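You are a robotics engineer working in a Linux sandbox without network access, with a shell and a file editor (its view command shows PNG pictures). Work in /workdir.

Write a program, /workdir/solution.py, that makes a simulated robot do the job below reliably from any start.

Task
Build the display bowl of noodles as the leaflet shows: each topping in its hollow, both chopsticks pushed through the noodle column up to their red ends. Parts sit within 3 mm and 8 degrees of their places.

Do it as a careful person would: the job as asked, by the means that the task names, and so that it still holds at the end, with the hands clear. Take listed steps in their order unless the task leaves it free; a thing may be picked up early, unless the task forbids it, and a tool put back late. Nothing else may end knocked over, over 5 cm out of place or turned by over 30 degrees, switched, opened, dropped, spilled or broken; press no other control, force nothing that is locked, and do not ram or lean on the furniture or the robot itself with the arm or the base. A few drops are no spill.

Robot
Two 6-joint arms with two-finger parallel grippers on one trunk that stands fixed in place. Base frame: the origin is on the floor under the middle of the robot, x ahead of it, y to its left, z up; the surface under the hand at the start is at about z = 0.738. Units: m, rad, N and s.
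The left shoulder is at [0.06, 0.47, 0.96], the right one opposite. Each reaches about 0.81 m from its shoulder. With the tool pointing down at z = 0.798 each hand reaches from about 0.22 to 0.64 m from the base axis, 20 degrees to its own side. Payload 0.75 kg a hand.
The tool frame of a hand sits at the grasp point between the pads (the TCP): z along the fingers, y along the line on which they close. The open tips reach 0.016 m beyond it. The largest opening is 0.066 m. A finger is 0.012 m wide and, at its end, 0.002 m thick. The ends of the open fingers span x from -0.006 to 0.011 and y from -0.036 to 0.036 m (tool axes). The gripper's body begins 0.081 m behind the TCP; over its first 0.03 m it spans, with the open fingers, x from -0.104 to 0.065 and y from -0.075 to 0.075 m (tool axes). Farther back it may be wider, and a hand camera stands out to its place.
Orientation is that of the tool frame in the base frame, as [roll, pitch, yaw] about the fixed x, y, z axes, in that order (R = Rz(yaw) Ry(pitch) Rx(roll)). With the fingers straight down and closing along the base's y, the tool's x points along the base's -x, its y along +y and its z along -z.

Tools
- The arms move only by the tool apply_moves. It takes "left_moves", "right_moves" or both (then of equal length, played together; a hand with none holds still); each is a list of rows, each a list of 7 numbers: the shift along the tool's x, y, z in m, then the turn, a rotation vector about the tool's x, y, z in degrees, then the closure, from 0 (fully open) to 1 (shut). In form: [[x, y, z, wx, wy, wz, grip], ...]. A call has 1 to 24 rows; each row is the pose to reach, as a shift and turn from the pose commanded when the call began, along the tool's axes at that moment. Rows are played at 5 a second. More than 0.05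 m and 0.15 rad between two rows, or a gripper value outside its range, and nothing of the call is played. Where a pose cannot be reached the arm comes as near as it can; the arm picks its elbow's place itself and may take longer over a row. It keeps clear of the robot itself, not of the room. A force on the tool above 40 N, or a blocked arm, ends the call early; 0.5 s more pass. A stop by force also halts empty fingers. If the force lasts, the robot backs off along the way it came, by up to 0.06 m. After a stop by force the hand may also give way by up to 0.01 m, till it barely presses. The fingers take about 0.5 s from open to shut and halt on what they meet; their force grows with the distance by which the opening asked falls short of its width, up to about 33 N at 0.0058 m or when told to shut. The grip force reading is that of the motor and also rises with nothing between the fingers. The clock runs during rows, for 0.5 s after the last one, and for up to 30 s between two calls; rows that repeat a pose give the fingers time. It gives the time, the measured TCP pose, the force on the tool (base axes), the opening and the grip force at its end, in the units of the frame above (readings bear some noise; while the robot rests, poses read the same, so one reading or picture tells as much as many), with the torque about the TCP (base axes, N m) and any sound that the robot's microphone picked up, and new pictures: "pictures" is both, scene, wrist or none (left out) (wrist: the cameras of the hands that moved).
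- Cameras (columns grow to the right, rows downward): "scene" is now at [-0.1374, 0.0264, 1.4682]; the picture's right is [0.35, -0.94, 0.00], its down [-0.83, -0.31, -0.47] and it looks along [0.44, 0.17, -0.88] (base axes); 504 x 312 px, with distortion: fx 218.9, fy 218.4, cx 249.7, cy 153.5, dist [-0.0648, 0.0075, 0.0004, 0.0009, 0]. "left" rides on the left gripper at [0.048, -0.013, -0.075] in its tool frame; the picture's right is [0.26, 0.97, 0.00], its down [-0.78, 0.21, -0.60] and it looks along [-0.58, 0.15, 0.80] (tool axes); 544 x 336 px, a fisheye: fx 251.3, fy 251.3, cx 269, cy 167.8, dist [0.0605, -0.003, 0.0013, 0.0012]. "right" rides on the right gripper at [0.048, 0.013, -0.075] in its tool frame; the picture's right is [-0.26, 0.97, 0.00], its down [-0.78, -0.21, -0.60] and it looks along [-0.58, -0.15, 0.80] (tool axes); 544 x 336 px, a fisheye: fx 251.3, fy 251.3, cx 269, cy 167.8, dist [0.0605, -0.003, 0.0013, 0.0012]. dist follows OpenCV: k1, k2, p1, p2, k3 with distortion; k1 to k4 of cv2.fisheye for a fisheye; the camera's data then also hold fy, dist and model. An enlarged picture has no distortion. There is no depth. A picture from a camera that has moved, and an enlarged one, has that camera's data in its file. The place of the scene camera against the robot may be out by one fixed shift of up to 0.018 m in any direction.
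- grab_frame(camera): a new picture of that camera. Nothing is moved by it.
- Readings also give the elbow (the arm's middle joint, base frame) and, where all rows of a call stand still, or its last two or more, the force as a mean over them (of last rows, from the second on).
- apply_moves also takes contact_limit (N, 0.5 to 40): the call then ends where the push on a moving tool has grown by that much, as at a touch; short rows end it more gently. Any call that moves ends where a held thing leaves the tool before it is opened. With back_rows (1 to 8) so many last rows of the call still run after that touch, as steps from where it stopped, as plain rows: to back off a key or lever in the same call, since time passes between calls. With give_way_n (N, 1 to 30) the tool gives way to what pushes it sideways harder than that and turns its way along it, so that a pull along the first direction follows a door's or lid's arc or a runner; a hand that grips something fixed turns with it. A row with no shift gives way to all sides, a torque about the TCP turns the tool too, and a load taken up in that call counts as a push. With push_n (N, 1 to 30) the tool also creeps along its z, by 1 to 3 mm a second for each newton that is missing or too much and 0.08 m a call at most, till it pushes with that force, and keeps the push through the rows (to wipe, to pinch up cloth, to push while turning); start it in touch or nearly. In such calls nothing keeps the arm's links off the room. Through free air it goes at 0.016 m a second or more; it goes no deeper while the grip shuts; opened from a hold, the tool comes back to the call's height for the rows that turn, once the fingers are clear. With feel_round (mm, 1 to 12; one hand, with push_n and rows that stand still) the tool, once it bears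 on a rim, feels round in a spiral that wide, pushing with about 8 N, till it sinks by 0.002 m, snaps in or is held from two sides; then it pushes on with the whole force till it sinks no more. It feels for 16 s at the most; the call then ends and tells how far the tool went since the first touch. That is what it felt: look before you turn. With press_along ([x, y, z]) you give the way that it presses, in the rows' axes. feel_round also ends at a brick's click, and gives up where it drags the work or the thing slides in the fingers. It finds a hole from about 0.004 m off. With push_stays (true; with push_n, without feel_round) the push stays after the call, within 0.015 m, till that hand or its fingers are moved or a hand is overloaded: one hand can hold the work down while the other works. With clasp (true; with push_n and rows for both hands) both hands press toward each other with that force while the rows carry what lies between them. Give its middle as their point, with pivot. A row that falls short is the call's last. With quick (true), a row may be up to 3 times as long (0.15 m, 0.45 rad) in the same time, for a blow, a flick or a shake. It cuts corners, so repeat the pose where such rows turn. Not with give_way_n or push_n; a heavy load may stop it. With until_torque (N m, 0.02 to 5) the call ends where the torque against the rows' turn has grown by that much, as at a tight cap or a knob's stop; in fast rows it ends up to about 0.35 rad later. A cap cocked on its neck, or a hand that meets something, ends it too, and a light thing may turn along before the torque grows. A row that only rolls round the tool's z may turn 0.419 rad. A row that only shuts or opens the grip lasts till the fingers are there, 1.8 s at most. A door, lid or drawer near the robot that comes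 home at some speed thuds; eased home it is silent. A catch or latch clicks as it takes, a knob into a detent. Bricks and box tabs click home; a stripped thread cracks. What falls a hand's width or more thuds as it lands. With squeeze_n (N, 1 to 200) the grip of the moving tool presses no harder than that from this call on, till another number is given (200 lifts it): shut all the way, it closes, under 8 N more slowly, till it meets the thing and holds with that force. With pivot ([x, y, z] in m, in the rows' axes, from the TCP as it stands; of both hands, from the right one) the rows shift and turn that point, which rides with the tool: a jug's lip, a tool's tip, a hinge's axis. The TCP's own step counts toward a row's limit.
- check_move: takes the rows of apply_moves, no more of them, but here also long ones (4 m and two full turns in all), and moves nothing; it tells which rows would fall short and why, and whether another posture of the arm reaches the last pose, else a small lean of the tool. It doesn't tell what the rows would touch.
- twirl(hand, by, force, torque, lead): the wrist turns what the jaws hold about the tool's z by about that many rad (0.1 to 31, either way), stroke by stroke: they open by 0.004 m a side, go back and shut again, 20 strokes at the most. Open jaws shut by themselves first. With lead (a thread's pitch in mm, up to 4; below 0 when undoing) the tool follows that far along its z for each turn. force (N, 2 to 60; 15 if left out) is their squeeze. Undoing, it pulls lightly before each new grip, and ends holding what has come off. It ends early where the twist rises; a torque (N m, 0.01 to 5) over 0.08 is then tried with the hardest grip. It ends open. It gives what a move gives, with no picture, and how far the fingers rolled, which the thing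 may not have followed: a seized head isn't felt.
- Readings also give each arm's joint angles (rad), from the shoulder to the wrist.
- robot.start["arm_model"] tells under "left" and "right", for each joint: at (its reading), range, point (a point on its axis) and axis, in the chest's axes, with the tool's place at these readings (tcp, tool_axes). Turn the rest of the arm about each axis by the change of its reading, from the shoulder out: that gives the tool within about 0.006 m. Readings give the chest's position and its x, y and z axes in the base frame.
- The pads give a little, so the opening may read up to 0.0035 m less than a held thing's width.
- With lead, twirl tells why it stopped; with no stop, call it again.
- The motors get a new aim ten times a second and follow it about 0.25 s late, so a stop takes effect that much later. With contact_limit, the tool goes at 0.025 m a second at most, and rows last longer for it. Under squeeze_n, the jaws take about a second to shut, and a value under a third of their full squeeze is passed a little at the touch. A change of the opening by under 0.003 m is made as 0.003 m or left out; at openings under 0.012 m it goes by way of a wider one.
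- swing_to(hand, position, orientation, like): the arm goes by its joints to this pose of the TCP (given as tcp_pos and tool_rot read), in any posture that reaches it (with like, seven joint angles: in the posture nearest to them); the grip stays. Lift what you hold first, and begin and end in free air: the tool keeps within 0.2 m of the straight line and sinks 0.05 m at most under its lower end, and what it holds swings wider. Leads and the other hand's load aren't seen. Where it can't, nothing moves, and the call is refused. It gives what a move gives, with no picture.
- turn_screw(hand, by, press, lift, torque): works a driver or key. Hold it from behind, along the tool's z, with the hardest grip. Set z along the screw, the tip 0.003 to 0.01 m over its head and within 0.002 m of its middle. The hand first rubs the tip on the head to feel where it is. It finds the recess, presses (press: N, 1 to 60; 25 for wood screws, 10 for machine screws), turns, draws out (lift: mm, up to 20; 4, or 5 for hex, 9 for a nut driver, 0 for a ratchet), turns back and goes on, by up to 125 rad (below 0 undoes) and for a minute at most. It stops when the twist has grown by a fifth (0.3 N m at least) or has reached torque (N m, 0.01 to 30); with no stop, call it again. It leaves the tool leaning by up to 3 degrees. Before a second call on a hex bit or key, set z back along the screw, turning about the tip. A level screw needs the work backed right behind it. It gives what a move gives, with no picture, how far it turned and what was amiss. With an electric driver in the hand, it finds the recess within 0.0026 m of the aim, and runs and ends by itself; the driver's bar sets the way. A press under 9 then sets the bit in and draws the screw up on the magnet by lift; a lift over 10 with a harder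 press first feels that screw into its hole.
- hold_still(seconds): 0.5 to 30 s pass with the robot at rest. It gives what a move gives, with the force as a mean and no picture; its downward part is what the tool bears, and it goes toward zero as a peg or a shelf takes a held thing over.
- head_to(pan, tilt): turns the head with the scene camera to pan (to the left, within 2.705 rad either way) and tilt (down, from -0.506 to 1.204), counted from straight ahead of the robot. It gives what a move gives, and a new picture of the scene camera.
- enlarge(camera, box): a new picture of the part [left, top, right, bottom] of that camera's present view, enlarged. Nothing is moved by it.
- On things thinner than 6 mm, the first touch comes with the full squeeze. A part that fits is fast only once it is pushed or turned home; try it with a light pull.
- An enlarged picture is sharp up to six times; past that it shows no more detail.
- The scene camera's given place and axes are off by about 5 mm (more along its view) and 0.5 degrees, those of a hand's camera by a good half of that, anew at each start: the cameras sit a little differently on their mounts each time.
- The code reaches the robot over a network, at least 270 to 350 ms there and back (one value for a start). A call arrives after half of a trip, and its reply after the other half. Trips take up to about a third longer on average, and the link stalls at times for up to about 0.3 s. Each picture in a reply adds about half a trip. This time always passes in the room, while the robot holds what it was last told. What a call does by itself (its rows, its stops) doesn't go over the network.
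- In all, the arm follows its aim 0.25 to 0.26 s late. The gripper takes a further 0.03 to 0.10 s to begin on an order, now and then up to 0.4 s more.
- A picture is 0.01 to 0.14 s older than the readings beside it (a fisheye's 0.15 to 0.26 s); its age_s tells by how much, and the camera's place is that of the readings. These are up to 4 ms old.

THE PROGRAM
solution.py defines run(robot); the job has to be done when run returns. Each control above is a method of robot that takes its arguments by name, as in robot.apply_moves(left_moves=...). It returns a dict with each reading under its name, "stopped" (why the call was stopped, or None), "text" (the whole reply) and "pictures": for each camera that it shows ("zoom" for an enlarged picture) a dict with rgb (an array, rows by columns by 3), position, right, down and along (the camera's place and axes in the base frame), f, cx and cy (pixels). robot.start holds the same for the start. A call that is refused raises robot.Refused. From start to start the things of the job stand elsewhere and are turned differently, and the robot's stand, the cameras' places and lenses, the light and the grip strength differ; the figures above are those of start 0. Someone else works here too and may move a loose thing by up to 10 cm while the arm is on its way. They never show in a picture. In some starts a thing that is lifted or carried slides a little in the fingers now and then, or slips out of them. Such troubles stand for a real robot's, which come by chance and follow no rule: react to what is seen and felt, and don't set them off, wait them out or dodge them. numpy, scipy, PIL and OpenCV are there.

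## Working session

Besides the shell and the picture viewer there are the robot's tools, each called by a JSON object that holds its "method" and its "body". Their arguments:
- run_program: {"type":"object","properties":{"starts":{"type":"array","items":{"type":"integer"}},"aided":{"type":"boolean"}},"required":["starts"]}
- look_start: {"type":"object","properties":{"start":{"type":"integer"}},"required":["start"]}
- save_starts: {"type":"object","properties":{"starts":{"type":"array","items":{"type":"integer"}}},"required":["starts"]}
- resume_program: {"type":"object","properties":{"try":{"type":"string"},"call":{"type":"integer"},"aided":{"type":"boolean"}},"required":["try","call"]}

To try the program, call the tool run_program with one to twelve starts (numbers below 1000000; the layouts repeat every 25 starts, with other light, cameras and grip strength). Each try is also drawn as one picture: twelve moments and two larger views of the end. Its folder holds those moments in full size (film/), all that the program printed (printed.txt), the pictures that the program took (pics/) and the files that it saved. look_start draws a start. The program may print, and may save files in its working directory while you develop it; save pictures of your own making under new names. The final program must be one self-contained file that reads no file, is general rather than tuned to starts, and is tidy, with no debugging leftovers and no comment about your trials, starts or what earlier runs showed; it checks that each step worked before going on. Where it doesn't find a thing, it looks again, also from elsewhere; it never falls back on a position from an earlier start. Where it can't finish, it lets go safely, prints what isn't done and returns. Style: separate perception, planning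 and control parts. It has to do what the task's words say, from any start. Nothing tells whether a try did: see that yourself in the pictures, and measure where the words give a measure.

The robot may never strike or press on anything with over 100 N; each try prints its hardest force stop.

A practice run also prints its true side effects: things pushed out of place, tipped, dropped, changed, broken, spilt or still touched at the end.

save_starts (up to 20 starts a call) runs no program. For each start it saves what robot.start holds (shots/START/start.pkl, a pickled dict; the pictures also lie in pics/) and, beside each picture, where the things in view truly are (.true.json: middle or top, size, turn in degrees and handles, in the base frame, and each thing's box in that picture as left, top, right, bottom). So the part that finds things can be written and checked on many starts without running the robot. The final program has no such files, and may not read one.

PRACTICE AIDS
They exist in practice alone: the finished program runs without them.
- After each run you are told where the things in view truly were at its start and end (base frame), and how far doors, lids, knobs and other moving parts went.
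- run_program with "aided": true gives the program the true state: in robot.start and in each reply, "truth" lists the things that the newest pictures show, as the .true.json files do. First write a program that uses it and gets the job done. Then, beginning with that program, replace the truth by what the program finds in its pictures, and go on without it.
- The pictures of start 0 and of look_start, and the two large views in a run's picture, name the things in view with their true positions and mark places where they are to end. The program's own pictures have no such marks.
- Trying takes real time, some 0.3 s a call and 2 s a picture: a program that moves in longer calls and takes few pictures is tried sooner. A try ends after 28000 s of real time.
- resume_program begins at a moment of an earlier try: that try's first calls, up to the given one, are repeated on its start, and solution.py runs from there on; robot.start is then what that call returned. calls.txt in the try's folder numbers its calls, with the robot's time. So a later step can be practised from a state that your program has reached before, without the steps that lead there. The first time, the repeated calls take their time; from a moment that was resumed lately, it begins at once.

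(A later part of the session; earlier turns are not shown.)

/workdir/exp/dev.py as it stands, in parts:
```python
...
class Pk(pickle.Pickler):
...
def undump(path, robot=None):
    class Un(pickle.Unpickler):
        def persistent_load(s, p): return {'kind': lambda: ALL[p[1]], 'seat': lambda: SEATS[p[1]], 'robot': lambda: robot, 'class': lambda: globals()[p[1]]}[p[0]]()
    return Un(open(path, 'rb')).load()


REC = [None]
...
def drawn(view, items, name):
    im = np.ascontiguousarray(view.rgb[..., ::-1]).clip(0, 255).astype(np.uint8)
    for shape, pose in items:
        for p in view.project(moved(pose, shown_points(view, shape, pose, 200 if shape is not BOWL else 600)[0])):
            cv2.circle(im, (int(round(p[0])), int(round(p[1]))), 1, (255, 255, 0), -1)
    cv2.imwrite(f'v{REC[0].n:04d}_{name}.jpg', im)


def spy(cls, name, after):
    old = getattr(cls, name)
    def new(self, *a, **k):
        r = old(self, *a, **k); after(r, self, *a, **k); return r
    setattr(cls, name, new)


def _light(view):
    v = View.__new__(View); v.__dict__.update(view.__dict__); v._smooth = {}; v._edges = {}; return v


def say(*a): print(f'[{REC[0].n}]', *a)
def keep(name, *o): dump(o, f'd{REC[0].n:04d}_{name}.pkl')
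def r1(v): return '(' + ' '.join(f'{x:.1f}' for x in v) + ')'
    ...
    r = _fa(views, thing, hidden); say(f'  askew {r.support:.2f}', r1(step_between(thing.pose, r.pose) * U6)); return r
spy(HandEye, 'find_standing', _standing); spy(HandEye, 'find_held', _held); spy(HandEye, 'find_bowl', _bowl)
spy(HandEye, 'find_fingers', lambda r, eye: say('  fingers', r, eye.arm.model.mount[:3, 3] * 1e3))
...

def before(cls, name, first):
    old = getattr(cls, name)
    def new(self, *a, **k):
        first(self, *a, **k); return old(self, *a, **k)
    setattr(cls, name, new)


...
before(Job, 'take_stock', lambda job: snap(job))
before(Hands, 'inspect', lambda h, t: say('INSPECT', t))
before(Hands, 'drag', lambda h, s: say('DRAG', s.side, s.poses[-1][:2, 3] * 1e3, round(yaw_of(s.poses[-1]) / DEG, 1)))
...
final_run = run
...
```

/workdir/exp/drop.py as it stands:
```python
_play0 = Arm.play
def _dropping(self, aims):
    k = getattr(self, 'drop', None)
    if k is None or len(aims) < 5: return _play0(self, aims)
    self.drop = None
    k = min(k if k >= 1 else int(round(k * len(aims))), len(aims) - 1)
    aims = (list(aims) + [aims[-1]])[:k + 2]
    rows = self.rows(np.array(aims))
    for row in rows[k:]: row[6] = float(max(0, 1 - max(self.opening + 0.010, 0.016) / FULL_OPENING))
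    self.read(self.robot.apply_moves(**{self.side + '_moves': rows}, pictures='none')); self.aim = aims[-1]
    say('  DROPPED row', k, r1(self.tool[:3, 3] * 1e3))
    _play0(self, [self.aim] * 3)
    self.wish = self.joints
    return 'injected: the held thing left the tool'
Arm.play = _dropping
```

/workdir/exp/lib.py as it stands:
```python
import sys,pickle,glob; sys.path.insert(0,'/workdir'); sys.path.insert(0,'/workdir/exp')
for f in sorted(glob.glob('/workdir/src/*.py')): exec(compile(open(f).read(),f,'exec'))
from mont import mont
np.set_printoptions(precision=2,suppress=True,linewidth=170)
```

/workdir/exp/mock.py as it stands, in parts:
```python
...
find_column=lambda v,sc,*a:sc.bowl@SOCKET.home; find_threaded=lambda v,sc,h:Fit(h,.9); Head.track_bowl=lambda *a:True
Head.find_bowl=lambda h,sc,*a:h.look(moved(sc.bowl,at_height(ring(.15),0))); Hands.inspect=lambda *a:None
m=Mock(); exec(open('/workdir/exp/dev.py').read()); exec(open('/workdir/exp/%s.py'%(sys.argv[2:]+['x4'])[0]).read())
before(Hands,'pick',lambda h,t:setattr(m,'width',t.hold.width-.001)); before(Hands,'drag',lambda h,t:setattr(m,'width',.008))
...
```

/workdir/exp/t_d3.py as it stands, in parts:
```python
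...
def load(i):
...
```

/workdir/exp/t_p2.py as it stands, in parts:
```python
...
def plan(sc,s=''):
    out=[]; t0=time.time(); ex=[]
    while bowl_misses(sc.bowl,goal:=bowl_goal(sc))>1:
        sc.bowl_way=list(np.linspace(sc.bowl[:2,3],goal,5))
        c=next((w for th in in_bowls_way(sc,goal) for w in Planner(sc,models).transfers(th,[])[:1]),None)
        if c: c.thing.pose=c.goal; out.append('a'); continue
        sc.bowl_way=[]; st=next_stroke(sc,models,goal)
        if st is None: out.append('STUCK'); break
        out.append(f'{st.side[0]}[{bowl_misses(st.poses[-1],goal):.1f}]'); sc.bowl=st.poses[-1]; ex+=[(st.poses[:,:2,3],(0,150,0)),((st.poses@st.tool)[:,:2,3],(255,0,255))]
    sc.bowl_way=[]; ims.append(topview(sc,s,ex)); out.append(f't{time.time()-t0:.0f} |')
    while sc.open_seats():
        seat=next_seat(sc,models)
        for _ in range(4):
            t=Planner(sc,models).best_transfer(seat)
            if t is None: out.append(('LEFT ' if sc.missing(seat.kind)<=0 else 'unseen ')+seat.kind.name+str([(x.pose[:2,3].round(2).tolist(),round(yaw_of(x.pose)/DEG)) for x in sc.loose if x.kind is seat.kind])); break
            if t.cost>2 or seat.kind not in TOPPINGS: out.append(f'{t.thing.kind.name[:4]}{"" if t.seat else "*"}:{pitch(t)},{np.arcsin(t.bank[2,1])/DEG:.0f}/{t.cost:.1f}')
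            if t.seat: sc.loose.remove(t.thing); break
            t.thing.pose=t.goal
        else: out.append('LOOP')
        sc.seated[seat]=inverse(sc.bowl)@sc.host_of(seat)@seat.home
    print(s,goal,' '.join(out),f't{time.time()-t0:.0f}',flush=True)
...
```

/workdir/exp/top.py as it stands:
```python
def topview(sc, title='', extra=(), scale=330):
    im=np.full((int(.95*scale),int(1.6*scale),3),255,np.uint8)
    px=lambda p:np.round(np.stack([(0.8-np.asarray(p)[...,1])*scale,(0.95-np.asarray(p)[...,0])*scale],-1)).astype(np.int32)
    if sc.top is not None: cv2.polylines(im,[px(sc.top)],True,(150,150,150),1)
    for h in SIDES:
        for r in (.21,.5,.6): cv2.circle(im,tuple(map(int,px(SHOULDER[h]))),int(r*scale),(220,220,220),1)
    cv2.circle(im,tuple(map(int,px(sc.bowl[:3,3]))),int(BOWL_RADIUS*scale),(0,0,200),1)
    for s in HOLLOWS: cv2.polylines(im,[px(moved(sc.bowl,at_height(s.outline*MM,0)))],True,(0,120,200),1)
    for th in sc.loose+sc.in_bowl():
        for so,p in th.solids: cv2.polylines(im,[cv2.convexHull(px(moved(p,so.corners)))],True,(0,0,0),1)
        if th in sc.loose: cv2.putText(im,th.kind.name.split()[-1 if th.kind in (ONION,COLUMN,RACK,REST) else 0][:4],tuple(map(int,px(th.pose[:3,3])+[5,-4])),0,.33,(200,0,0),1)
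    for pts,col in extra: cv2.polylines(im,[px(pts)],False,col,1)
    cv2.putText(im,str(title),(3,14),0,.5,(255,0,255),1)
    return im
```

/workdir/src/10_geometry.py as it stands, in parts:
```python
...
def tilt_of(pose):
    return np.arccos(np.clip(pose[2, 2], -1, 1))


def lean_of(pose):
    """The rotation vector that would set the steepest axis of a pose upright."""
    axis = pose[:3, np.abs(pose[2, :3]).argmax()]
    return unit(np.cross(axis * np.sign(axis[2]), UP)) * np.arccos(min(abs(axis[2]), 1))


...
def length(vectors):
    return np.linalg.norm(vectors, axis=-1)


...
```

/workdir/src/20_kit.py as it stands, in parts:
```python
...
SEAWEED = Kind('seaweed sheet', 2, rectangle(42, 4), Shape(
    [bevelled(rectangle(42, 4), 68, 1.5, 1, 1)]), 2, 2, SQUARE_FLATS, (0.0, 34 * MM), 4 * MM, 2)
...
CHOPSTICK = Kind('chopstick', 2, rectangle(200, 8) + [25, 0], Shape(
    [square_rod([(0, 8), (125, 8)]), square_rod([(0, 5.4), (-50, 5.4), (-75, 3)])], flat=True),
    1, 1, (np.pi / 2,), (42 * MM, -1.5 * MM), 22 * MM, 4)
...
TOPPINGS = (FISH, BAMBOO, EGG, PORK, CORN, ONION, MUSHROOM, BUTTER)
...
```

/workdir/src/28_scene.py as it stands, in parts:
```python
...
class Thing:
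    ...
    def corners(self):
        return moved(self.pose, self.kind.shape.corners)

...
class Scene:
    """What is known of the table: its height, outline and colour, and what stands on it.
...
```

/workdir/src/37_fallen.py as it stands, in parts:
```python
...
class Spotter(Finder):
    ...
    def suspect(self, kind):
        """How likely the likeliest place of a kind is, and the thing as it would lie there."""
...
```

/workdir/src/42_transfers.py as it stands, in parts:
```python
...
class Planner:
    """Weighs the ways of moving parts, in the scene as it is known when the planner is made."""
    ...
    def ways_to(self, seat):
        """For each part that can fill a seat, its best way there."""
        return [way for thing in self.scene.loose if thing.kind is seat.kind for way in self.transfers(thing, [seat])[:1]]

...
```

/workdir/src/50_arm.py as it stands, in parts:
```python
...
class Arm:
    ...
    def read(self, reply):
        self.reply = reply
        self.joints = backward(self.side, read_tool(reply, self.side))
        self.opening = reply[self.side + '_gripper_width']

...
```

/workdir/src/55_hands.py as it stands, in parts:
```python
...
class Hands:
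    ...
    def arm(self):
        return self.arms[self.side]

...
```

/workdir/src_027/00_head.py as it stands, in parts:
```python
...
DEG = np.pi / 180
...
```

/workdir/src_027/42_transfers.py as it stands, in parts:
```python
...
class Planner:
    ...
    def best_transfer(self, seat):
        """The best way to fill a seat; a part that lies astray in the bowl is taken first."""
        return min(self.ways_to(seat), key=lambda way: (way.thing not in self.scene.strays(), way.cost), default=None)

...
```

```bash
cd /workdir && cat src/38_eyes.py; cat exp/t_p1.py | head -30; cat /tmp/d4.txt
```

```text
# ======================================================================================
# Perception: taking pictures with the head and with the hands
# ======================================================================================

def box_around(whole, points, aspect, least):
    """The box of a given aspect, within a view, that shows points."""
    pixels = whole.project(points)
    low, high = pixels.min(0), pixels.max(0)
    width = min(max(high[0] - low[0], (high[1] - low[1]) * aspect, least), whole.size[0], whole.size[1] * aspect)
    size = np.array([width, width / aspect]).astype(int)
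    corner = np.clip((low + high - size) / 2, 0, whole.size - size).astype(int)
    return [*corner.tolist(), *(corner + size).tolist()]


def bounds(shape, pose, margin):
    return moved(pose, box_corners(shape.corners.min(0) - margin, shape.corners.max(0) + margin))


def fingertips(opening, signs=(1, -1)):
    return Shape([finger(sign, opening, FINGER_SECTIONS[:2]) for sign in signs])


def fit_fingertips(view, opening):
    """Where a view in the tool frame shows the fingertips; the support is that of the worse one."""
    def root(pose):
        return lambda _, points: moved(inverse(pose), points)[:, 2] < -11 * MM

    starts = [pose_of(unit(PAD - view.eye) * deeper * MM) for deeper in range(-14, 15, 2)]
    shifts = shift_grid(10 * MM, 0.7 * MM, across_sight(view, PAD))
    start = max(starts, key=lambda pose: edge_scores(view, fingertips(opening), pose, shifts, 0.6 * MM, root(pose)).max())
    leeway = np.r_[np.full(3, 3 * MM), np.full(3, 0.3 * DEG)]
    pose = search_edges([view], fingertips(opening), [start], shifts, 0.6 * MM, leeway, root(start)).pose
    return Fit(pose, min(agreement(view, fingertips(opening, [sign]), pose, root(pose)) for sign in (1, -1)))


def find_seated(views, seat, home, hidden):
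    """The fit of a part within the play of its seat."""
    rocking = seat.rocking
    tilts = shift_grid(rocking, rocking / 3, FLAT_AXES) if rocking > 1 * DEG else np.zeros((1, 3))
    starts = [home @ pose_of(rotation=turn(tilt)) for tilt in tilts]
    leeway = np.r_[np.full(3, 0.5 * MM), rocking / 2, rocking / 2, 2 * DEG]
    return search_edges(views, seat.kind.shape, starts, shift_grid(1 * MM, 0.5 * MM, FLAT_AXES), 0.5 * MM, leeway, hidden)


def shows_seated(view, scene, seat):
    """Whether a view shows a part where it was seated."""
    thing = Thing(seat.kind, scene.bowl @ scene.seated[seat])
    others = replace(scene, seated={each: pose for each, pose in scene.seated.items() if each is not seat})
    return find_seated([view], seat, thing.pose, others.screen(thing)).support > 0.45


def find_column(view, scene, things=()):
    """The pose of the column, which leans in its socket when it is pushed."""
    def fit(tilts):
        leeway = np.r_[np.full(3, 0.5 * MM), np.full(3, 1 * DEG)]
        return search_edges([view], COLUMN.shape, [home @ leaning(COLUMN, tilt) for tilt in tilts],
                            shift_grid(0.5 * MM, 0.5 * MM, FLAT_AXES), 0.6 * MM, leeway, hidden)

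    home = scene.bowl @ SOCKET.home
    others = [thing for thing in scene.in_bowl() + list(things) if thing.kind is not COLUMN]
    solids = [(BOWL_SOLIDS[0], scene.bowl)] + [each for thing in others for each in thing.solids]
    hidden = in_the_way(solids, home[:3, 3], COLUMN.height)
    tilts = shift_grid(6 * DEG, 0.5 * DEG, FLAT_AXES)
    sideways = np.abs(tilts[:, 0]) > 2.2 * DEG
    best = fit(tilts[~sideways]).unless(fit(tilts[sideways]))
    if best.support < 0.4:
        raise Trouble('the noodle column does not stand in its socket')
    return best.pose


def find_threaded(view, scene, home):
    """The fit of a chopstick that lies in the column with its red end drooping, at its home or short of it."""
    hole, fits = pose_of((-18 * MM, 0, 0)), []
    leeway = np.r_[3 * MM, 0.5 * MM, 0.5 * MM, 1 * DEG, 0.2 * DEG, 1 * DEG]
    hidden = scene.screen(Thing(CHOPSTICK, home), 60 * MM)
    for yaw in np.arange(-3, 3.1, 0.75) * DEG:
        start = home @ hole @ pose_of(rotation=turn([0, 1.6 * DEG, yaw])) @ inverse(hole)
        shifts = np.outer(np.arange(-2, 50, 0.5) * MM, start[:3, 0])
        fits.append(search_edges([view], CHOPSTICK.shape, [start], shifts, 0.6 * MM, leeway, hidden))
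    return max(fits, key=lambda fit: fit.support)


def find_askew(views, thing, hidden):
    """The fit of a thing that may lie tilted and a little off, from two views or more."""
    shape, middle = thing.kind.shape, pose_of(thing.kind.shape.middle)
    step = min(3 * MM / shape.radius, 8 * DEG)
    starts = [turned_in_place(thing.kind, thing.pose, tilt) for tilt in shift_grid(2 * step, step, FLAT_AXES)]
    leeway = np.r_[np.full(3, 5 * MM), np.full(3, 5 * DEG)]
    return search_edges(views, shape, starts, shift_grid(7 * MM, 1 * MM, np.eye(3)), 0.8 * MM, leeway, hidden, pivot=middle)


class Head:
    """Looks over the table with the head camera, which stays where it is first turned."""
    ASPECT = 126 / 78
    BOWL_LEEWAY = np.r_[50 * MM, 50 * MM, 0.5 * MM, 0.1 * DEG, 0.1 * DEG, 10 * DEG]

    def __init__(self, robot):
        self.robot, self.lens = robot, robot.start['pictures']['scene']
        self.pose = None
        self.noodles = None

    def whole(self):
        return View(self.robot.grab_frame(camera='scene')['pictures']['scene'], self.pose)

    def enlarged(self, box):
        return self.robot.enlarge(camera='scene', box=box)['pictures']['zoom']

    def look(self, points, solids=()):
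        """An enlarged view of points, past the solids of a hand."""
        box = box_around(View(self.lens, self.pose), points, self.ASPECT, 60)
        blockers = [Hull(moved(inverse(self.pose) @ pose, solid.corners)) for solid, pose in solids]
        return View(self.enlarged(box), self.pose, blockers)

    def first_look(self):
        """Finds the empty bowl, levels the camera by it and maps its surface; gives the scene."""
        for pan, tilt in ((0.0, 0.85), (0.0, 0.95), (0.2, 0.8), (-0.2, 0.8)):
            self.robot.head_to(pan=pan, tilt=tilt)
            self.robot.hold_still(seconds=0.5)
            whole = self.whole()
            rough = spot_empty_bowl(whole, 0.81).pose
            halves = [rough[:3, 3] + at_height(rectangle(0.16, 0.26) + [x, 0], 0) for x in (-0.05, 0.05)]
            views = [View(self.enlarged(box_around(whole, half, self.ASPECT, 60)), whole.pose) for half in halves]
            fit = fit_empty_bowl(views, rough)
            if fit.support > 0.3:
                break
        else:
            raise Trouble('the bowl is not to be seen')
        self.noodles = Noodles(views, fit.pose)
        bowl = flat_pose(*fit.pose[:3, 3], yaw_of(fit.pose))
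        self.pose = bowl @ inverse(fit.pose) @ whole.pose
        return Scene(bowl[2, 3] - SURFACE_HEIGHT, bowl)

    def table_view(self, whole, table):
        """A sharp view of all the table within the arms' reach."""
        tiles = []
        for near, far, side, high in ((0.17, 0.46, 0.66, 0.02), (0.42, 0.78, 0.62, 0.13)):
            pixels = whole.project(box_corners((near, -side, table), (far, side, table + high)))
            low, high = np.maximum(pixels.min(0), 0), np.minimum(pixels.max(0), whole.size)
            height = max(78, high[1] - low[1] - 10)
            width = height * self.ASPECT
            top = np.clip((low[1] + high[1] - height) / 2, 0, whole.size[1] - height)
            for left in np.linspace(low[0], high[0] - width, int(np.ceil((high[0] - low[0] - 8) / (width - 8)))):
                tiles.append(self.enlarged([int(left), int(top), int(left + width), int(top + height)]))
        return mosaic(whole, tiles)

    def track_bowl(self, view, scene, guess, reach, things=()):
        """Notes where a view shows the bowl, past some things; tells whether it does."""
        fit = self.noodles.locate(view, guess, self.BOWL_LEEWAY, reach, replace(scene, bowl=guess).cover(view, things))
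        if fit.support >= 25:
            scene.move_bowl(fit.pose)
        return fit.support >= 25

    def find_bowl(self, scene, whole=None):
        """Finds the bowl again, by its rim and then by its noodles."""
        whole = whole or self.whole()
        for reach in (0.0, 0.16):
            near = scene.bowl
            if reach:
                near = search_edges([whole], RIM, [near], shift_grid(reach, 4 * MM, FLAT_AXES), 3 * MM, self.BOWL_LEEWAY).pose
            view = self.look(moved(near, at_height(ring(BOWL_RADIUS + 15 * MM), 0)))
            if (self.track_bowl(view, scene, near, 8 * MM)
                    or self.track_bowl(view, scene, self.noodles.spot(view, near, 50 * MM).pose, 8 * MM)):
                return view
        raise Trouble('the bowl is not to be seen')

    def survey(self, scene):
        """Brings the scene up to date with all that the head can see; gives the chart of it."""
        whole = self.whole()
        if scene.top is not None:
            self.find_bowl(scene, whole)
        chart = TableMap(self.table_view(whole, scene.table), scene.table, rectangle(0.3, 0.7) + [0.47, scene.bowl[1, 3]])
        if scene.top is None:
            scene.top, scene.tone = chart.outline(chart.bare), chart.tone
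            poses = [flat_pose(0.78, scene.bowl[1, 3], scene.table, yaw * DEG) for yaw in range(-20, 21, 4)]
            leeway = np.r_[20 * MM, 20 * MM, 1 * MM, 0.1 * DEG, 0.1 * DEG, 6 * DEG]
            board = search_edges([whole], LEAFLET.shape, poses, shift_grid(0.24, 8 * MM, FLAT_AXES), 5 * MM, leeway)
            scene.loose.append(Thing(LEAFLET, board.pose))
        spots = chart.points[::10, ::10].reshape(-1, 3)
        in_reach = np.min([length((spots - SHOULDER[side])[:, :2]) for side in SIDES], 0) < 0.75
        scene.unseen = spots[in_reach & (inside_by(scene.top, spots) > -30 * MM)]
        update_scene(scene, chart)
        return chart


class HandEye:
    """Looks at things with a hand's camera."""

    def __init__(self, robot, arm):
        self.robot, self.arm = robot, arm
        self.lens = robot.start['pictures'][arm.side]

    def look(self, points, least=70):
        """An enlarged view of points."""
        model = self.arm.model
        pose = model.camera(self.arm.joints)
        picture = self.robot.enlarge(camera=self.arm.side, box=box_around(View(self.lens, pose), points, 1.0, least))
        back = inverse(model.mount)
        blockers = [Hull(moved(back, hull.corners)) for hull in fingers(self.arm.opening)]
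        return View(picture['pictures']['zoom'], pose, blockers)

    def find_fingers(self):
        """Corrects the camera's place on the hand by where it shows the fingertips."""
        model, opening = self.arm.model, self.arm.opening
        view = self.look(bounds(fingertips(opening), self.arm.tool, 9 * MM))
        view.pose, view.blockers = model.mount, []
        fit = fit_fingertips(view, opening)
        if fit.support > 0.65:
            model.mount = inverse(fit.pose) @ model.mount
        return fit.support > 0.65

    def sighting(self, view, seen, known, error):
        return Sighting(self.arm.side, self.arm.joints, inverse(view.pose) @ seen, known, np.array(error))

    def find_bowl(self, view, noodles, scene, reach, held=(), level=False):
        """The bowl's pose by its noodles, or None; once the arm is known, so are the bowl's height and level."""
        leeway = np.r_[np.full(3, reach), np.full(3, 1 * DEG + 1.5 * reach)]
        if level:
            leeway[2:5] = 0.8 * MM, 0.3 * DEG, 0.3 * DEG
        fit = noodles.locate(view, scene.bowl, leeway, reach, scene.cover(view, held))
        return fit if fit.support >= 14 else None

    def find_lying(self, view, thing, scene, reach):
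        """The fit of a thing that lies within a reach of where it is thought to be."""
        kind, shape = thing.kind, thing.kind.shape
        hidden, rocking = scene.screen(thing, reach), (3 if thing.leans else 0.7) * DEG
        leeway = np.r_[reach, reach, 4 * MM, rocking, rocking, 15 * DEG]
        step = 2.5 * MM / length((thing.corners - thing.middle)[:, :2]).max()
        starts = [shifted(thing.turned(UP * k * step), unit(thing.middle - view.eye) * deeper * MM)
                  for k in (-1, 0, 1) for deeper in (-6, 0, 6)]
        across = across_sight(view, thing.middle)
        fit = search_edges([view], shape, starts, shift_grid(reach, 1 * MM, across), 0.8 * MM, leeway, hidden, pivot=thing.level)
        if kind in TOPPINGS and tilt_of(thing.pose) < 30 * DEG:
            yaws = np.arange(0, 2 * np.pi / kind.looks, 1.2 * MM / kind.radius)
            turned = search_edges([view], shape, [fit.pose @ flat_pose(0, 0, 0, yaw) for yaw in yaws],
                                  shift_grid(1.5 * MM, 0.5 * MM, across), 0.4 * MM, leeway, hidden)
            fit = max(fit, turned, key=lambda each: each.support)
        return fit

    def find_held(self, views, kind, pose, reach, hidden=None):
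        """The fit of a part between the fingers, where it can shift along the pads and swivel."""
        def fit(swivels, reach):
            starts = [pad @ pose_of(rotation=about(1, angle)) @ inverse(pad) @ pose for angle in swivels]
            leeway = np.r_[reach, 1 * MM, reach, 1 * DEG, 2 * DEG, 2 * DEG]
            shifts = shift_grid(reach, 0.7 * MM, pad[:3, [0, 2]].T)
            return search_edges(views, kind.shape, starts, shifts, 0.6 * MM, leeway, hidden, pivot=inverse(pose) @ pad)

        pad, step = self.arm.tool @ pose_of(PAD), min(2 * MM / kind.shape.radius, 4 * DEG)
        best = fit([0], reach).unless(fit(np.arange(-4, 5) * step, reach + 2 * MM))
        return best if best.support > 0.65 else best.unless(fit(np.arange(-24 * DEG, 25 * DEG, step), 12 * MM))
exec(open('/workdir/exp/lib.py').read()); import time
SC=pickle.load(open('/workdir/exp/scenes.pkl','rb')); ALL={k.name:k for k in KINDS+(RACK,REST,LEAFLET)}
log=pickle.load(open('/workdir/runs/010_start0/log.pkl','rb')); st=log[0][2]
models={h:ArmModel(h,inverse(read_tool(st,h))@told_pose(st['pictures'][h])) for h in SIDES}
def scene_of(s):
    d=SC[s]; return Scene(d['table'],d['bowl'].copy(),d['top'],loose=[Thing(ALL[n],p.copy()) for n,p in d['loose']])
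def pitch(t): return round(np.arcsin(t.hold.tool[2,0])/DEG)
if __name__=='__main__':
  for s in map(int,sys.argv[1:]):
    sc=scene_of(s)
    for step in STEPS:
        while True:
            t0=time.time(); P=Planner(sc,models); seats=[x for x in SEATS if x.kind in step and x not in sc.seated and (x.host is None or x.host in sc.seated)]
            c=[t for th in sc.loose if th.kind in step for t in P.direct(th,[x for x in seats if x.kind is th.kind])[:1]]
            if not c:
                print('  left',[th.kind.name for th in sc.loose if th.kind in step]); break
            t=min(c,key=lambda t:t.cost); print(s,t.thing.kind.name,t.side,t.thing.pose[:2,3],SEATS.index(t.seat),pitch(t),round(t.cost,1),round(time.time()-t0,1))
            sc.loose.remove(t.thing); sc.seated[t.seat]=inverse(sc.bowl)@sc.host_of(t.seat)@t.seat.home
```

```bash
cd /workdir && python3 - <<'E'
import re
def sub(p,a,b):
    s=open(p).read()
    if a not in s: print('MISSING',p,a[:40])
    open(p,'w').write(s.replace(a,b))
sub('exp/dev.py',"'find_standing'","'find_lying'")
sub('exp/mock.py',"'find_standing'","'find_lying'")
sub('exp/mock.py',"Hands.inspect=lambda *a:None","Hands.inspect=lambda h,t:(setattr(h.scene,'unseen',h.scene.unseen[:0]),[])[1]")
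sub('exp/dev.py',"""

def before(cls""","""_ff = find_fallen
def find_fallen(views, suspect, scene):
    t0 = time.process_time(); r = _ff(views, suspect, scene); t = Thing(suspect.kind, r.pose)
    say(f'  fallen {r.support:.2f} tilt {tilt_of(r.pose) / DEG:.0f} lean {length(lean_of(r.pose)) / DEG:.0f}', r1(t.middle * 1e3), 'low', round((t.corners[:, 2].min() - scene.table) * 1e3, 1), f'views {len(views)} cpu {time.process_time() - t0:.0f}')
    for k, view in enumerate(views): drawn(view, [(suspect.kind.shape, r.pose)], f'fallen{k}')
    keep('fallen', [_light(v) for v in views], suspect, scene); return r
spy(Spotter, 'suspect', lambda r, s, k: say(f'  suspect {k.name} {r[0]:.2f}', r[1] and r1(r[1].middle * 1e3)))


def before(cls""")
sub('exp/dev.py',"before(Hands, 'inspect'","""before(Hands, 'examine', lambda h, t: say('EXAMINE', t.kind.name, r1(t.middle * 1e3)))
before(Hands, 'put_down', lambda h, g: say('  put down', r1(g[:3, 3] * 1e3), f'tilt {tilt_of(g) / DEG:.0f}'))
before(Hands, 'inspect'""")
sub('exp/t_p2.py',"t=Planner(sc,models).best_transfer(seat)","t=min(Planner(sc,models).ways_to(seat),key=lambda w:w.cost,default=None)")
sub('exp/dev.py',"""    return Un(open(path, 'rb')).load()
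""","""    return Un(open(path, 'rb')).load()
Scene.__setstate__ = lambda s, d: s.__dict__.update({**dict(cleared=[], doubtful=[], cramped=[]), **{k: v for k, v in d.items() if k != 'mistaken'}})
""")
E
sleep 300; cat /tmp/d4.txt
```

```text
(no output)
```

```bash
cd /workdir && time OMP_NUM_THREADS=1 python3 exp/mock.py 17; cat /tmp/d4.txt
```

```text
[449]   column (342.2 29.3) (0.0 0.0 0.0 0.0 0.0 0.0) [0, 0, 0]
[449]   threaded 0.90 (0.0 0.0 0.0 0.0 0.0 0.0)
[450]   head bowl [342.24  29.25] -80.2
[450]   seated fish cake 0.90 (0.0 0.0 0.0 0.0 0.0 0.0)
[450]   seated fish cake 0.90 (0.0 0.0 0.0 0.0 0.0 0.0)
[450]   seated bamboo shoot 0.90 (0.0 0.0 0.0 0.0 0.0 0.0)
[450]   seated bamboo shoot 0.90 (0.0 0.0 0.0 0.0 0.0 0.0)
[450]   seated egg half 0.90 (0.0 0.0 0.0 0.0 0.0 0.0)
[450]   seated egg half 0.90 (0.0 0.0 0.0 0.0 0.0 0.0)
[450]   seated pork slice 0.90 (0.0 0.0 0.0 0.0 0.0 0.0)
[450]   seated pork slice 0.90 (-0.0 0.0 0.0 0.0 0.0 0.0)
[450]   seated pork slice 0.90 (0.0 -0.0 0.0 0.0 0.0 0.0)
[450]   seated sweetcorn 0.90 (0.0 0.0 0.0 0.0 0.0 0.0)
[450]   seated spring onion 0.90 (0.0 0.0 0.0 0.0 0.0 0.0)
[450]   seated mushroom 0.90 (0.0 0.0 0.0 0.0 0.0 0.0)
[450]   seated seaweed sheet 0.90 (0.0 0.0 0.0 0.0 0.0 0.0)
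[450]   seated seaweed sheet 0.90 (0.0 0.0 0.0 0.0 0.0 0.0)
[450]   seated noodle column 0.90 (0.0 0.0 0.0 0.0 0.0 0.0)
[450]   seated butter cube 0.90 (0.0 0.0 0.0 0.0 0.0 0.0)
[451]   column (342.2 29.3) (0.0 0.0 0.0 0.0 0.0 0.0) [0, 0, 0]
[451]   threaded 0.90 (0.0 0.0 0.0 0.0 0.0 0.0)
[452]   column (342.2 29.3) (0.0 0.0 0.0 0.0 0.0 0.0) [0, 0, 0]
[452]   threaded 0.90 (0.0 0.0 0.0 0.0 0.0 0.0)
Done: all parts sit in their places.
real {'swing_to': (2, 0), 'head_to': (1, 0), 'hold_still': (1, 0), 'grab_framescene': (2, 0), 'enlargescene': (30, 0), 'apply_moves': (324, 0), 'enlargeleft': (51, 0), 'enlargeright': (42, 0)} cpu 49
Done: all parts sit in their places.;  calls 453 t 758 real 74
real	1m16.976s
user	0m48.895s
sys	0m0.342s
```

```bash
cd /workdir && cat src/40_room.py src/50_arm.py; cat /tmp/d4.txt
```

```text
# ======================================================================================
# Planning: room to move in
# ======================================================================================

class Relief:
    """The heights of solids on a square grid, with each solid widened by a margin."""

    def __init__(self, solids, floor, middle, half, step, margin):
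        self.solids, self.corner, self.step = solids, np.asarray(middle)[:2] - half, step
        run = np.arange(int(2 * half / step) + 1) * step
        self.heights = np.full((len(run), len(run)), float(floor))
        for solid, pose in solids:
            corners = moved(pose, solid.corners)
            low = np.clip((corners.min(0)[:2] - margin - self.corner) / step, 0, len(run)).astype(int)
            high = np.clip((corners.max(0)[:2] + margin - self.corner) / step + 2, 0, len(run)).astype(int)
            if (high <= low).any():
                continue
            planes = solid.planes @ inverse(pose)
            x, y = self.corner[0] + run[low[0]:high[0], None, None], self.corner[1] + run[low[1]:high[1], None]
            room = margin * length(planes[:, :2]) - planes[:, 3] - x * planes[:, 0] - y * planes[:, 1]
            up = planes[:, 2] > -1e-6
            top = (room[..., up] / np.maximum(planes[up, 2], 1e-6)).min(-1)
            bottom = (room[..., ~up] / planes[~up, 2]).max(-1)
            window = self.heights[low[0]:high[0], low[1]:high[1]]
            np.maximum(window, np.where(top > bottom, np.minimum(top, corners[:, 2].max()), floor), out=window)

    def over(self, points):
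        """How high the solids stand over points."""
        cells = np.clip((points[..., :2] - self.corner) / self.step + 0.5, 0, len(self.heights) - 1).astype(int)
        return self.heights[cells[..., 0], cells[..., 1]] - points[..., 2]

    def lift(self, poses, points):
        """How far points that ride with each of many poses have to rise to clear the solids."""
        return self.over(points @ np.swapaxes(poses[..., :3, :3], -1, -2) + poses[..., None, :3, 3]).max(-1)


def table_relief(scene, margin, bowl=True):
    return Relief(scene.solids(bowl=bowl), scene.table, (0.4, 0.0), 0.9, 4 * MM, margin)


@lru_cache(maxsize=None)
def fingertip_points(opening_in_mm):
    return skin(fingers(opening_in_mm * MM)[::2], 3.5 * MM)


@lru_cache(maxsize=None)
def hand_points(side, opening_in_mm):
    return skin(fingers(opening_in_mm * MM)[1::2] + hand_body(side), 18 * MM)


def travel_path(model, start, goal, relief, points, gap):
    """Joint angles that take the points up, over all that is in the way, and down to a goal."""
    end = model.joints(goal)
    share = np.linspace(0, 1, 60)
    path = start + (end - start) * share[:, None]
    tools = model.tool(path)
    direct = tools[0, 2, 3] + (tools[-1, 2, 3] - tools[0, 2, 3]) * share
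    lifts = np.maximum(relief.lift(tools, points) + gap, body_lift(model.side, forward(model.side, path), 20 * MM))
    heights = np.maximum(tools[:, 2, 3] + lifts, direct)
    heights = np.minimum(np.maximum.accumulate(heights), np.maximum.accumulate(heights[::-1])[::-1])
    run = np.r_[0, np.cumsum(length(np.diff(tools[:, :2, 3], axis=0)))]
    heights = (heights - 0.8 * np.maximum(np.abs(run[:, None] - run) - 30 * MM, 0)).max(1)
    heights = np.r_[np.linspace(direct[0], heights[0], 10), heights, np.linspace(heights[-1], direct[-1], 10)]
    tools = np.concatenate([tools[[0] * 10], tools, tools[[-1] * 10]])
    tools[:, 2, 3] = heights
    return np.clip(np.unwrap(model.joints(tools), axis=0), np.minimum(JOINT_LOW, start), np.maximum(JOINT_HIGH, start))


def viewpoints(model, relief, target, gap):
    """Tool poses from which a hand's camera looks down at a target, the handiest first."""
    toward = target - SHOULDER[model.side]
    azimuth = np.arctan2(toward[1], toward[0])
    tools = []
    for aside, lean, roll, far in itertools.product((-0.9, 0, 0.9), (-0.45, -0.2, 0.05, 0.3, 0.55), np.arange(-2.7, 2.8, 0.45),
                                                    (0.19, 0.24, 0.3, 0.37, 0.45)):
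        tool = tool_pose((0, 0, 0), azimuth + aside, lean, roll)
        camera = tool @ model.mount
        if camera[2, 2] < -0.5:
            tools.append((shifted(tool, target - far * camera[:3, 2] - camera[:3, 3]), 14 * far + 4 * camera[2, 2]))
    tools, costs = map(np.array, zip(*tools))
    costs += posture_costs(model, tools)
    points = np.vstack([hand_points(model.side, 66), fingertip_points(66)[::9]])
    costs[relief.lift(tools, points) > -gap] = np.inf
    eyes = (tools @ model.mount)[:, :3, 3]
    for point in target + at_height(ring(10 * MM, 4), 5 * MM):
        costs += 2 * np.any([solid.hides(moved(inverse(pose), point), moved(inverse(pose), eyes)) for solid, pose in relief.solids], 0)
    order = np.argsort(costs)[:np.isfinite(costs).sum()]
    return tools[order], costs[order]


def second_viewpoint(model, relief, tool, target):
    """A tool pose near a given one from which the hand's camera sees a target from another side."""
    way = unit((tool @ model.mount)[:3, 3] - target)
    tools = np.array([pose_of(target, turn(22 * DEG * unit(np.cross(way, side)))) @ shifted(tool, way * back - target)
                      for side in at_height(ring(1, 12), 0) for back in (0, 20 * MM, 50 * MM)])
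    eyes = (tools @ model.mount)[:, :3, 3] - target
    lifts = np.maximum(relief.lift(tools, np.vstack([hand_points(model.side, 50), fingertip_points(30)[::5]])), 0)
    costs = np.minimum(posture_costs(model, tools), 50) + 300 * lifts + 10 * length(eyes) - 3 * unit(eyes)[:, 2]
    return shifted(tools, UP * lifts[:, None])[costs.argmin()]


def varied_viewpoints(model, relief, target, count):
    """Viewpoints that differ as much as they can in each joint."""
    tools, costs = viewpoints(model, relief, target, 55 * MM)
    joints = model.joints(tools) * [2, 2, 2, 2, 2, 0.7]
    chosen = [0] if len(tools) else []
    while 0 < len(chosen) < min(count, len(tools)):
        chosen.append(np.argmax(length(joints[:, None] - joints[chosen]).min(1) - 0.4 * costs))
    return tools[chosen]


def viewpoints_around(models, relief, target, count):
    """The hand that sees a target best, and its tool poses for views from different sides."""
    ranked = {side: viewpoints(model, relief, target, 60 * MM) for side, model in models.items()}
    side = min(ranked, key=lambda each: ranked[each][1].min(initial=np.inf))
    tools, costs = ranked[side]
    ways = unit((tools @ models[side].mount)[:, :3, 3] - target)
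    chosen = [0] if len(tools) else []
    while 0 < len(chosen) < min(count, len(tools)):
        chosen.append(np.argmin(costs - 6 * np.minimum(length(ways[:, None] - ways[chosen]).min(1), 1)))
    return side, tools[chosen]


def next_unseen(scene):
    """The middle of the unseen spots where a part is likeliest to lie; they count as seen from then on."""
    weights = np.where(inside_by(scene.top, scene.unseen) > 0, 1, 0.3) * (1 - 0.9 * scene.remoteness(scene.unseen))
    near = length(scene.unseen[:, None] - scene.unseen) < 70 * MM
    near = near[(near @ weights).argmax()]
    target, scene.unseen = scene.unseen[near].mean(0), scene.unseen[~near]
    return target


# ======================================================================================
# Control: one arm
# ======================================================================================

def lag(side, joints, ways):
    """How far the joints stay from their aim after moving the given ways, each from -1 to 1."""
    lever = weight_levers(side, joints)[..., 1:2]
    sag = np.array([0, 2, 8, 0, 0, 0]) + lever * [0, 51.5, 0, 0, 0, 0]
    friction = np.array([3, 5, 7, 4, 4, 4]) + lever * [0, 23.5, 0, 0, 0, 0]
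    return (sag - ways * friction) / 1000


def park_pose(side):
    return tool_pose([0.25, -0.55 * MIRROR[side], 1.05], 0)


class Arm:
    """Moves an arm along paths of joint angles, ahead of its friction and sag."""
    ROW_SHIFT, ROW_TURN, ROWS = 40 * MM, 0.13, 24

    def __init__(self, robot, side):
        self.robot, self.side = robot, side
        self.model = ArmModel(side, inverse(read_tool(robot.start, side)) @ told_pose(robot.start['pictures'][side]))
        self.grip = 0.0
        self.ways = np.zeros(6)
        self.read(robot.start)
        self.aim = self.wish = self.joints
        pose = park_pose(side)
        try:
            self.read(robot.swing_to(hand=side, position=pose[:3, 3].tolist(),
                                     orientation=Rotation.from_matrix(pose[:3, :3]).as_euler('xyz').tolist()))
            self.aim, self.wish = backward(side, pose), self.joints
        except robot.Refused:
            self.line([pose], 1.0)
        self.parked = True

    def read(self, reply):
        self.reply = reply
        self.joints = backward(self.side, read_tool(reply, self.side))
        self.opening = reply[self.side + '_gripper_width']

    @property
    def tool(self):
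        return self.model.tool(self.joints)

    def rows(self, aims):
        steps = inverse(forward(self.side, self.aim)) @ forward(self.side, aims)
        return np.c_[steps[:, :3, 3], turn_vector(steps) / DEG, np.full(len(aims), self.grip)].tolist()

    def play(self, aims):
        """Plays aims for the joints as rows; gives what cut them short, if anything did."""
        try:
            reply = self.robot.apply_moves(**{self.side + '_moves': self.rows(np.array(aims))}, pictures='none')
        except self.robot.Refused as refusal:
            raise Halt(str(refusal)) from refusal
        self.read(reply)
        self.aim = aims[-1]
        cut = reply['stopped'] or next((key for key in reply if 'out of reach' in key), None)
        if cut:
            self.aim = self.wish = self.joints
            self.ways = np.zeros(6)
        return cut

    def follow(self, path, speed=1.0, free=True):
        """Moves along a path; in free air, where the joints come to rest tells where their aim is."""
        self.parked = False
        path = np.vstack([self.joints if free else self.wish, path])
        tools = forward(self.side, path)
        steps = inverse(tools[:-1]) @ tools[1:]
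        sizes = np.maximum(length(steps[:, :3, 3]) / (self.ROW_SHIFT - 8 * MM), length(turn_vector(steps)) / self.ROW_TURN)
        run = np.r_[0, np.cumsum(sizes / speed + 1e-9)]
        ends = np.linspace(0, run[-1], int(run[-1] / (self.ROWS - 5)) + 2)
        for begin, end in zip(ends, ends[1:]):
            count = int(np.ceil(end - begin)) + 2 * (end - begin > 0.5)
            pace = np.minimum(np.minimum(np.arange(count) + 1, count - np.arange(count)), 2.5)
            marks = np.r_[begin, begin + (end - begin) * np.cumsum(pace) / pace.sum()]
            self.trace(np.array([np.interp(marks, run, angles) for angles in path.T]).T)
        if free:
            self.aim = self.aim + 0.8 * (self.joints - self.wish) * (np.abs(self.ways) == 1)

    def trace(self, points):
        """Moves from the first of some joint angles through the others, one to a row."""
        aims = []
        for before, point in zip(points, points[1:]):
            self.ways = np.clip(self.ways + (point - before) / 0.0008, -1, 1)
            aims.append(point - lag(self.side, point, self.ways))
        self.wish = points[-1]
        aims = self.spaced(aims)
        for first in range(0, len(aims), self.ROWS):
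            cut = self.play(aims[first:first + self.ROWS])
            if cut:
                raise Halt(cut)

    def spaced(self, aims):
        """Aims with more of them put in where two lie too far apart for a row."""
        spaced = [self.aim]
        for aim in aims:
            step = step_between(*forward(self.side, [spaced[-1], aim]))
            count = int(max(length(step[:3]) / 0.048, length(step[3:]) / 0.145)) + 1
            spaced += list(np.linspace(spaced[-1], aim, count + 1)[1:])
        return spaced[1:]

    def line(self, goals, speed=0.5, free=True):
        """Moves the tool in straight lines through goals."""
        goals = [self.tool if free else self.model.tool(self.wish)] + list(goals)
        tools = [blend(a, b, share) for a, b in zip(goals, goals[1:]) for share in np.linspace(0, 1, 9)[1:]]
        self.follow(self.model.joints(np.array(tools)), speed, free)

    def settle(self, goal, point, across=0.5 * MM, height=1.5 * MM, tries=4):
        """Brings a point that rides with the tool to where the goal has it.

        The wrist makes the last correction across, as its steps are the finest.
        """
        for _ in range(tries):
            miss = moved(goal, point) - moved(self.tool, point)
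            if length(miss[:2]) < across and abs(miss[2]) < height:
                return True
            joints = self.model.joints(goal)
            if abs(miss[2]) < height and length(miss[:2]) < 3 * MM:
                joints = self.by_wrist(goal, point)
            self.follow([np.where(np.abs(joints - self.joints) > 0.001, joints, self.joints)])
        return False

    def lower_to(self, goal, way=UP):
        """Lowers the fingers to a goal, the last bit by itself; tells whether they got there."""
        for height, slack in ((13 * MM, 14 * MM), (0, 6.5 * MM)):
            stage = shifted(goal, way * height)
            self.line([stage], 0.3)
            if length(moved(self.tool, PAD) - moved(stage, PAD)) > slack:
                return False
        self.settle(goal, PAD, 1.2 * MM, 1.5 * MM, 3)
        return True

    def by_wrist(self, goal, point):
        """The joint angles at which the wrist alone has brought a point over its place."""
        def misses(wrist):
            tool = self.model.tool(np.r_[self.joints[:3], wrist])
            return np.r_[(moved(tool, point) - moved(goal, point))[:2] / MM, turn_vector(tool @ inverse(goal)) / (2 * DEG)]

        return np.r_[self.joints[:3], least_squares(misses, self.joints[3:]).x]

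    def press(self, goals):
        """Aims the tool at goals, one to a row, while it may touch something."""
        self.trace(np.vstack([self.wish, self.model.joints(np.array(goals))]))

    def relax(self):
        """Takes the aim back to where the joints are."""
        self.wish, self.ways = self.joints, np.zeros(6)
        self.play(self.spaced([self.wish - lag(self.side, self.wish, self.ways)]))

    def open_to(self, opening):
        grip = float(np.clip(1 - opening / FULL_OPENING, 0, 1))
        if abs(grip - self.grip) > 0.03:
            self.grip = grip
            self.play([self.aim] * 2)

    def shut(self):
        self.grip = 1.0
        self.play([self.aim] * 3)
```

```bash
cd /workdir && cat > exp/x9.py <<'E'
exec(open('/workdir/exp/drop.py').read())
_rng = [None]; _dropped = []
def _maybe(r, h, t):
    kind, rng = t.thing.kind, _rng[0]
    if _dropped.count(kind) < 1 and rng.random() < (0.25 if kind in TOPPINGS[:-1] else 0.4 if kind in (SEAWEED, CHOPSTICK) else 0.6):
        _dropped.append(kind); h.arm.drop = int(rng.integers(2, 6)) if rng.random() < 0.6 else rng.uniform(0.3, 0.99)
spy(Hands, 'pick', _maybe)
def experiment(robot):
    _rng[0] = np.random.default_rng(int(robot.start['left_tcp_pos'][0] * 1e4) + int(robot.start['pictures']['scene']['f'] * 100))
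    final_run(robot)
E
for i in $(seq 56); do [ -f /tmp/bash_jobs.1000/16254e1ca726/rc ] && break; sleep 10; done; cat /tmp/d4.txt
```

```text
57 bad 5 time 79.6888816356659 good support [0.73 0.77 0.86 0.89] err [1.6 2.4] tilt [0.44 0.82 2.6 ]
5 butter cube 0.63 tilt 1/0 (0.6 0.7 -2.4)
12 pork slice 0.62 tilt 1/18 (-0.3 -1.8 0.1)
29 pork slice 0.63 tilt 1/18 (0.1 -0.3 -2.9)
39 butter cube 0.69 tilt 1/0 (0.5 -1.1 -0.8)
49 mushroom 0.89 tilt 138/129 (-0.4 1.4 -4.0)
false [0.21 0.23 0.25 0.39 0.39 0.42 0.43 0.43 0.44 0.44 0.46 0.47 0.47 0.51 0.52 0.52 0.53 0.53 0.57 0.58 0.58 0.6  0.61 0.62 0.66 0.68 0.69 0.7  0.73]
```

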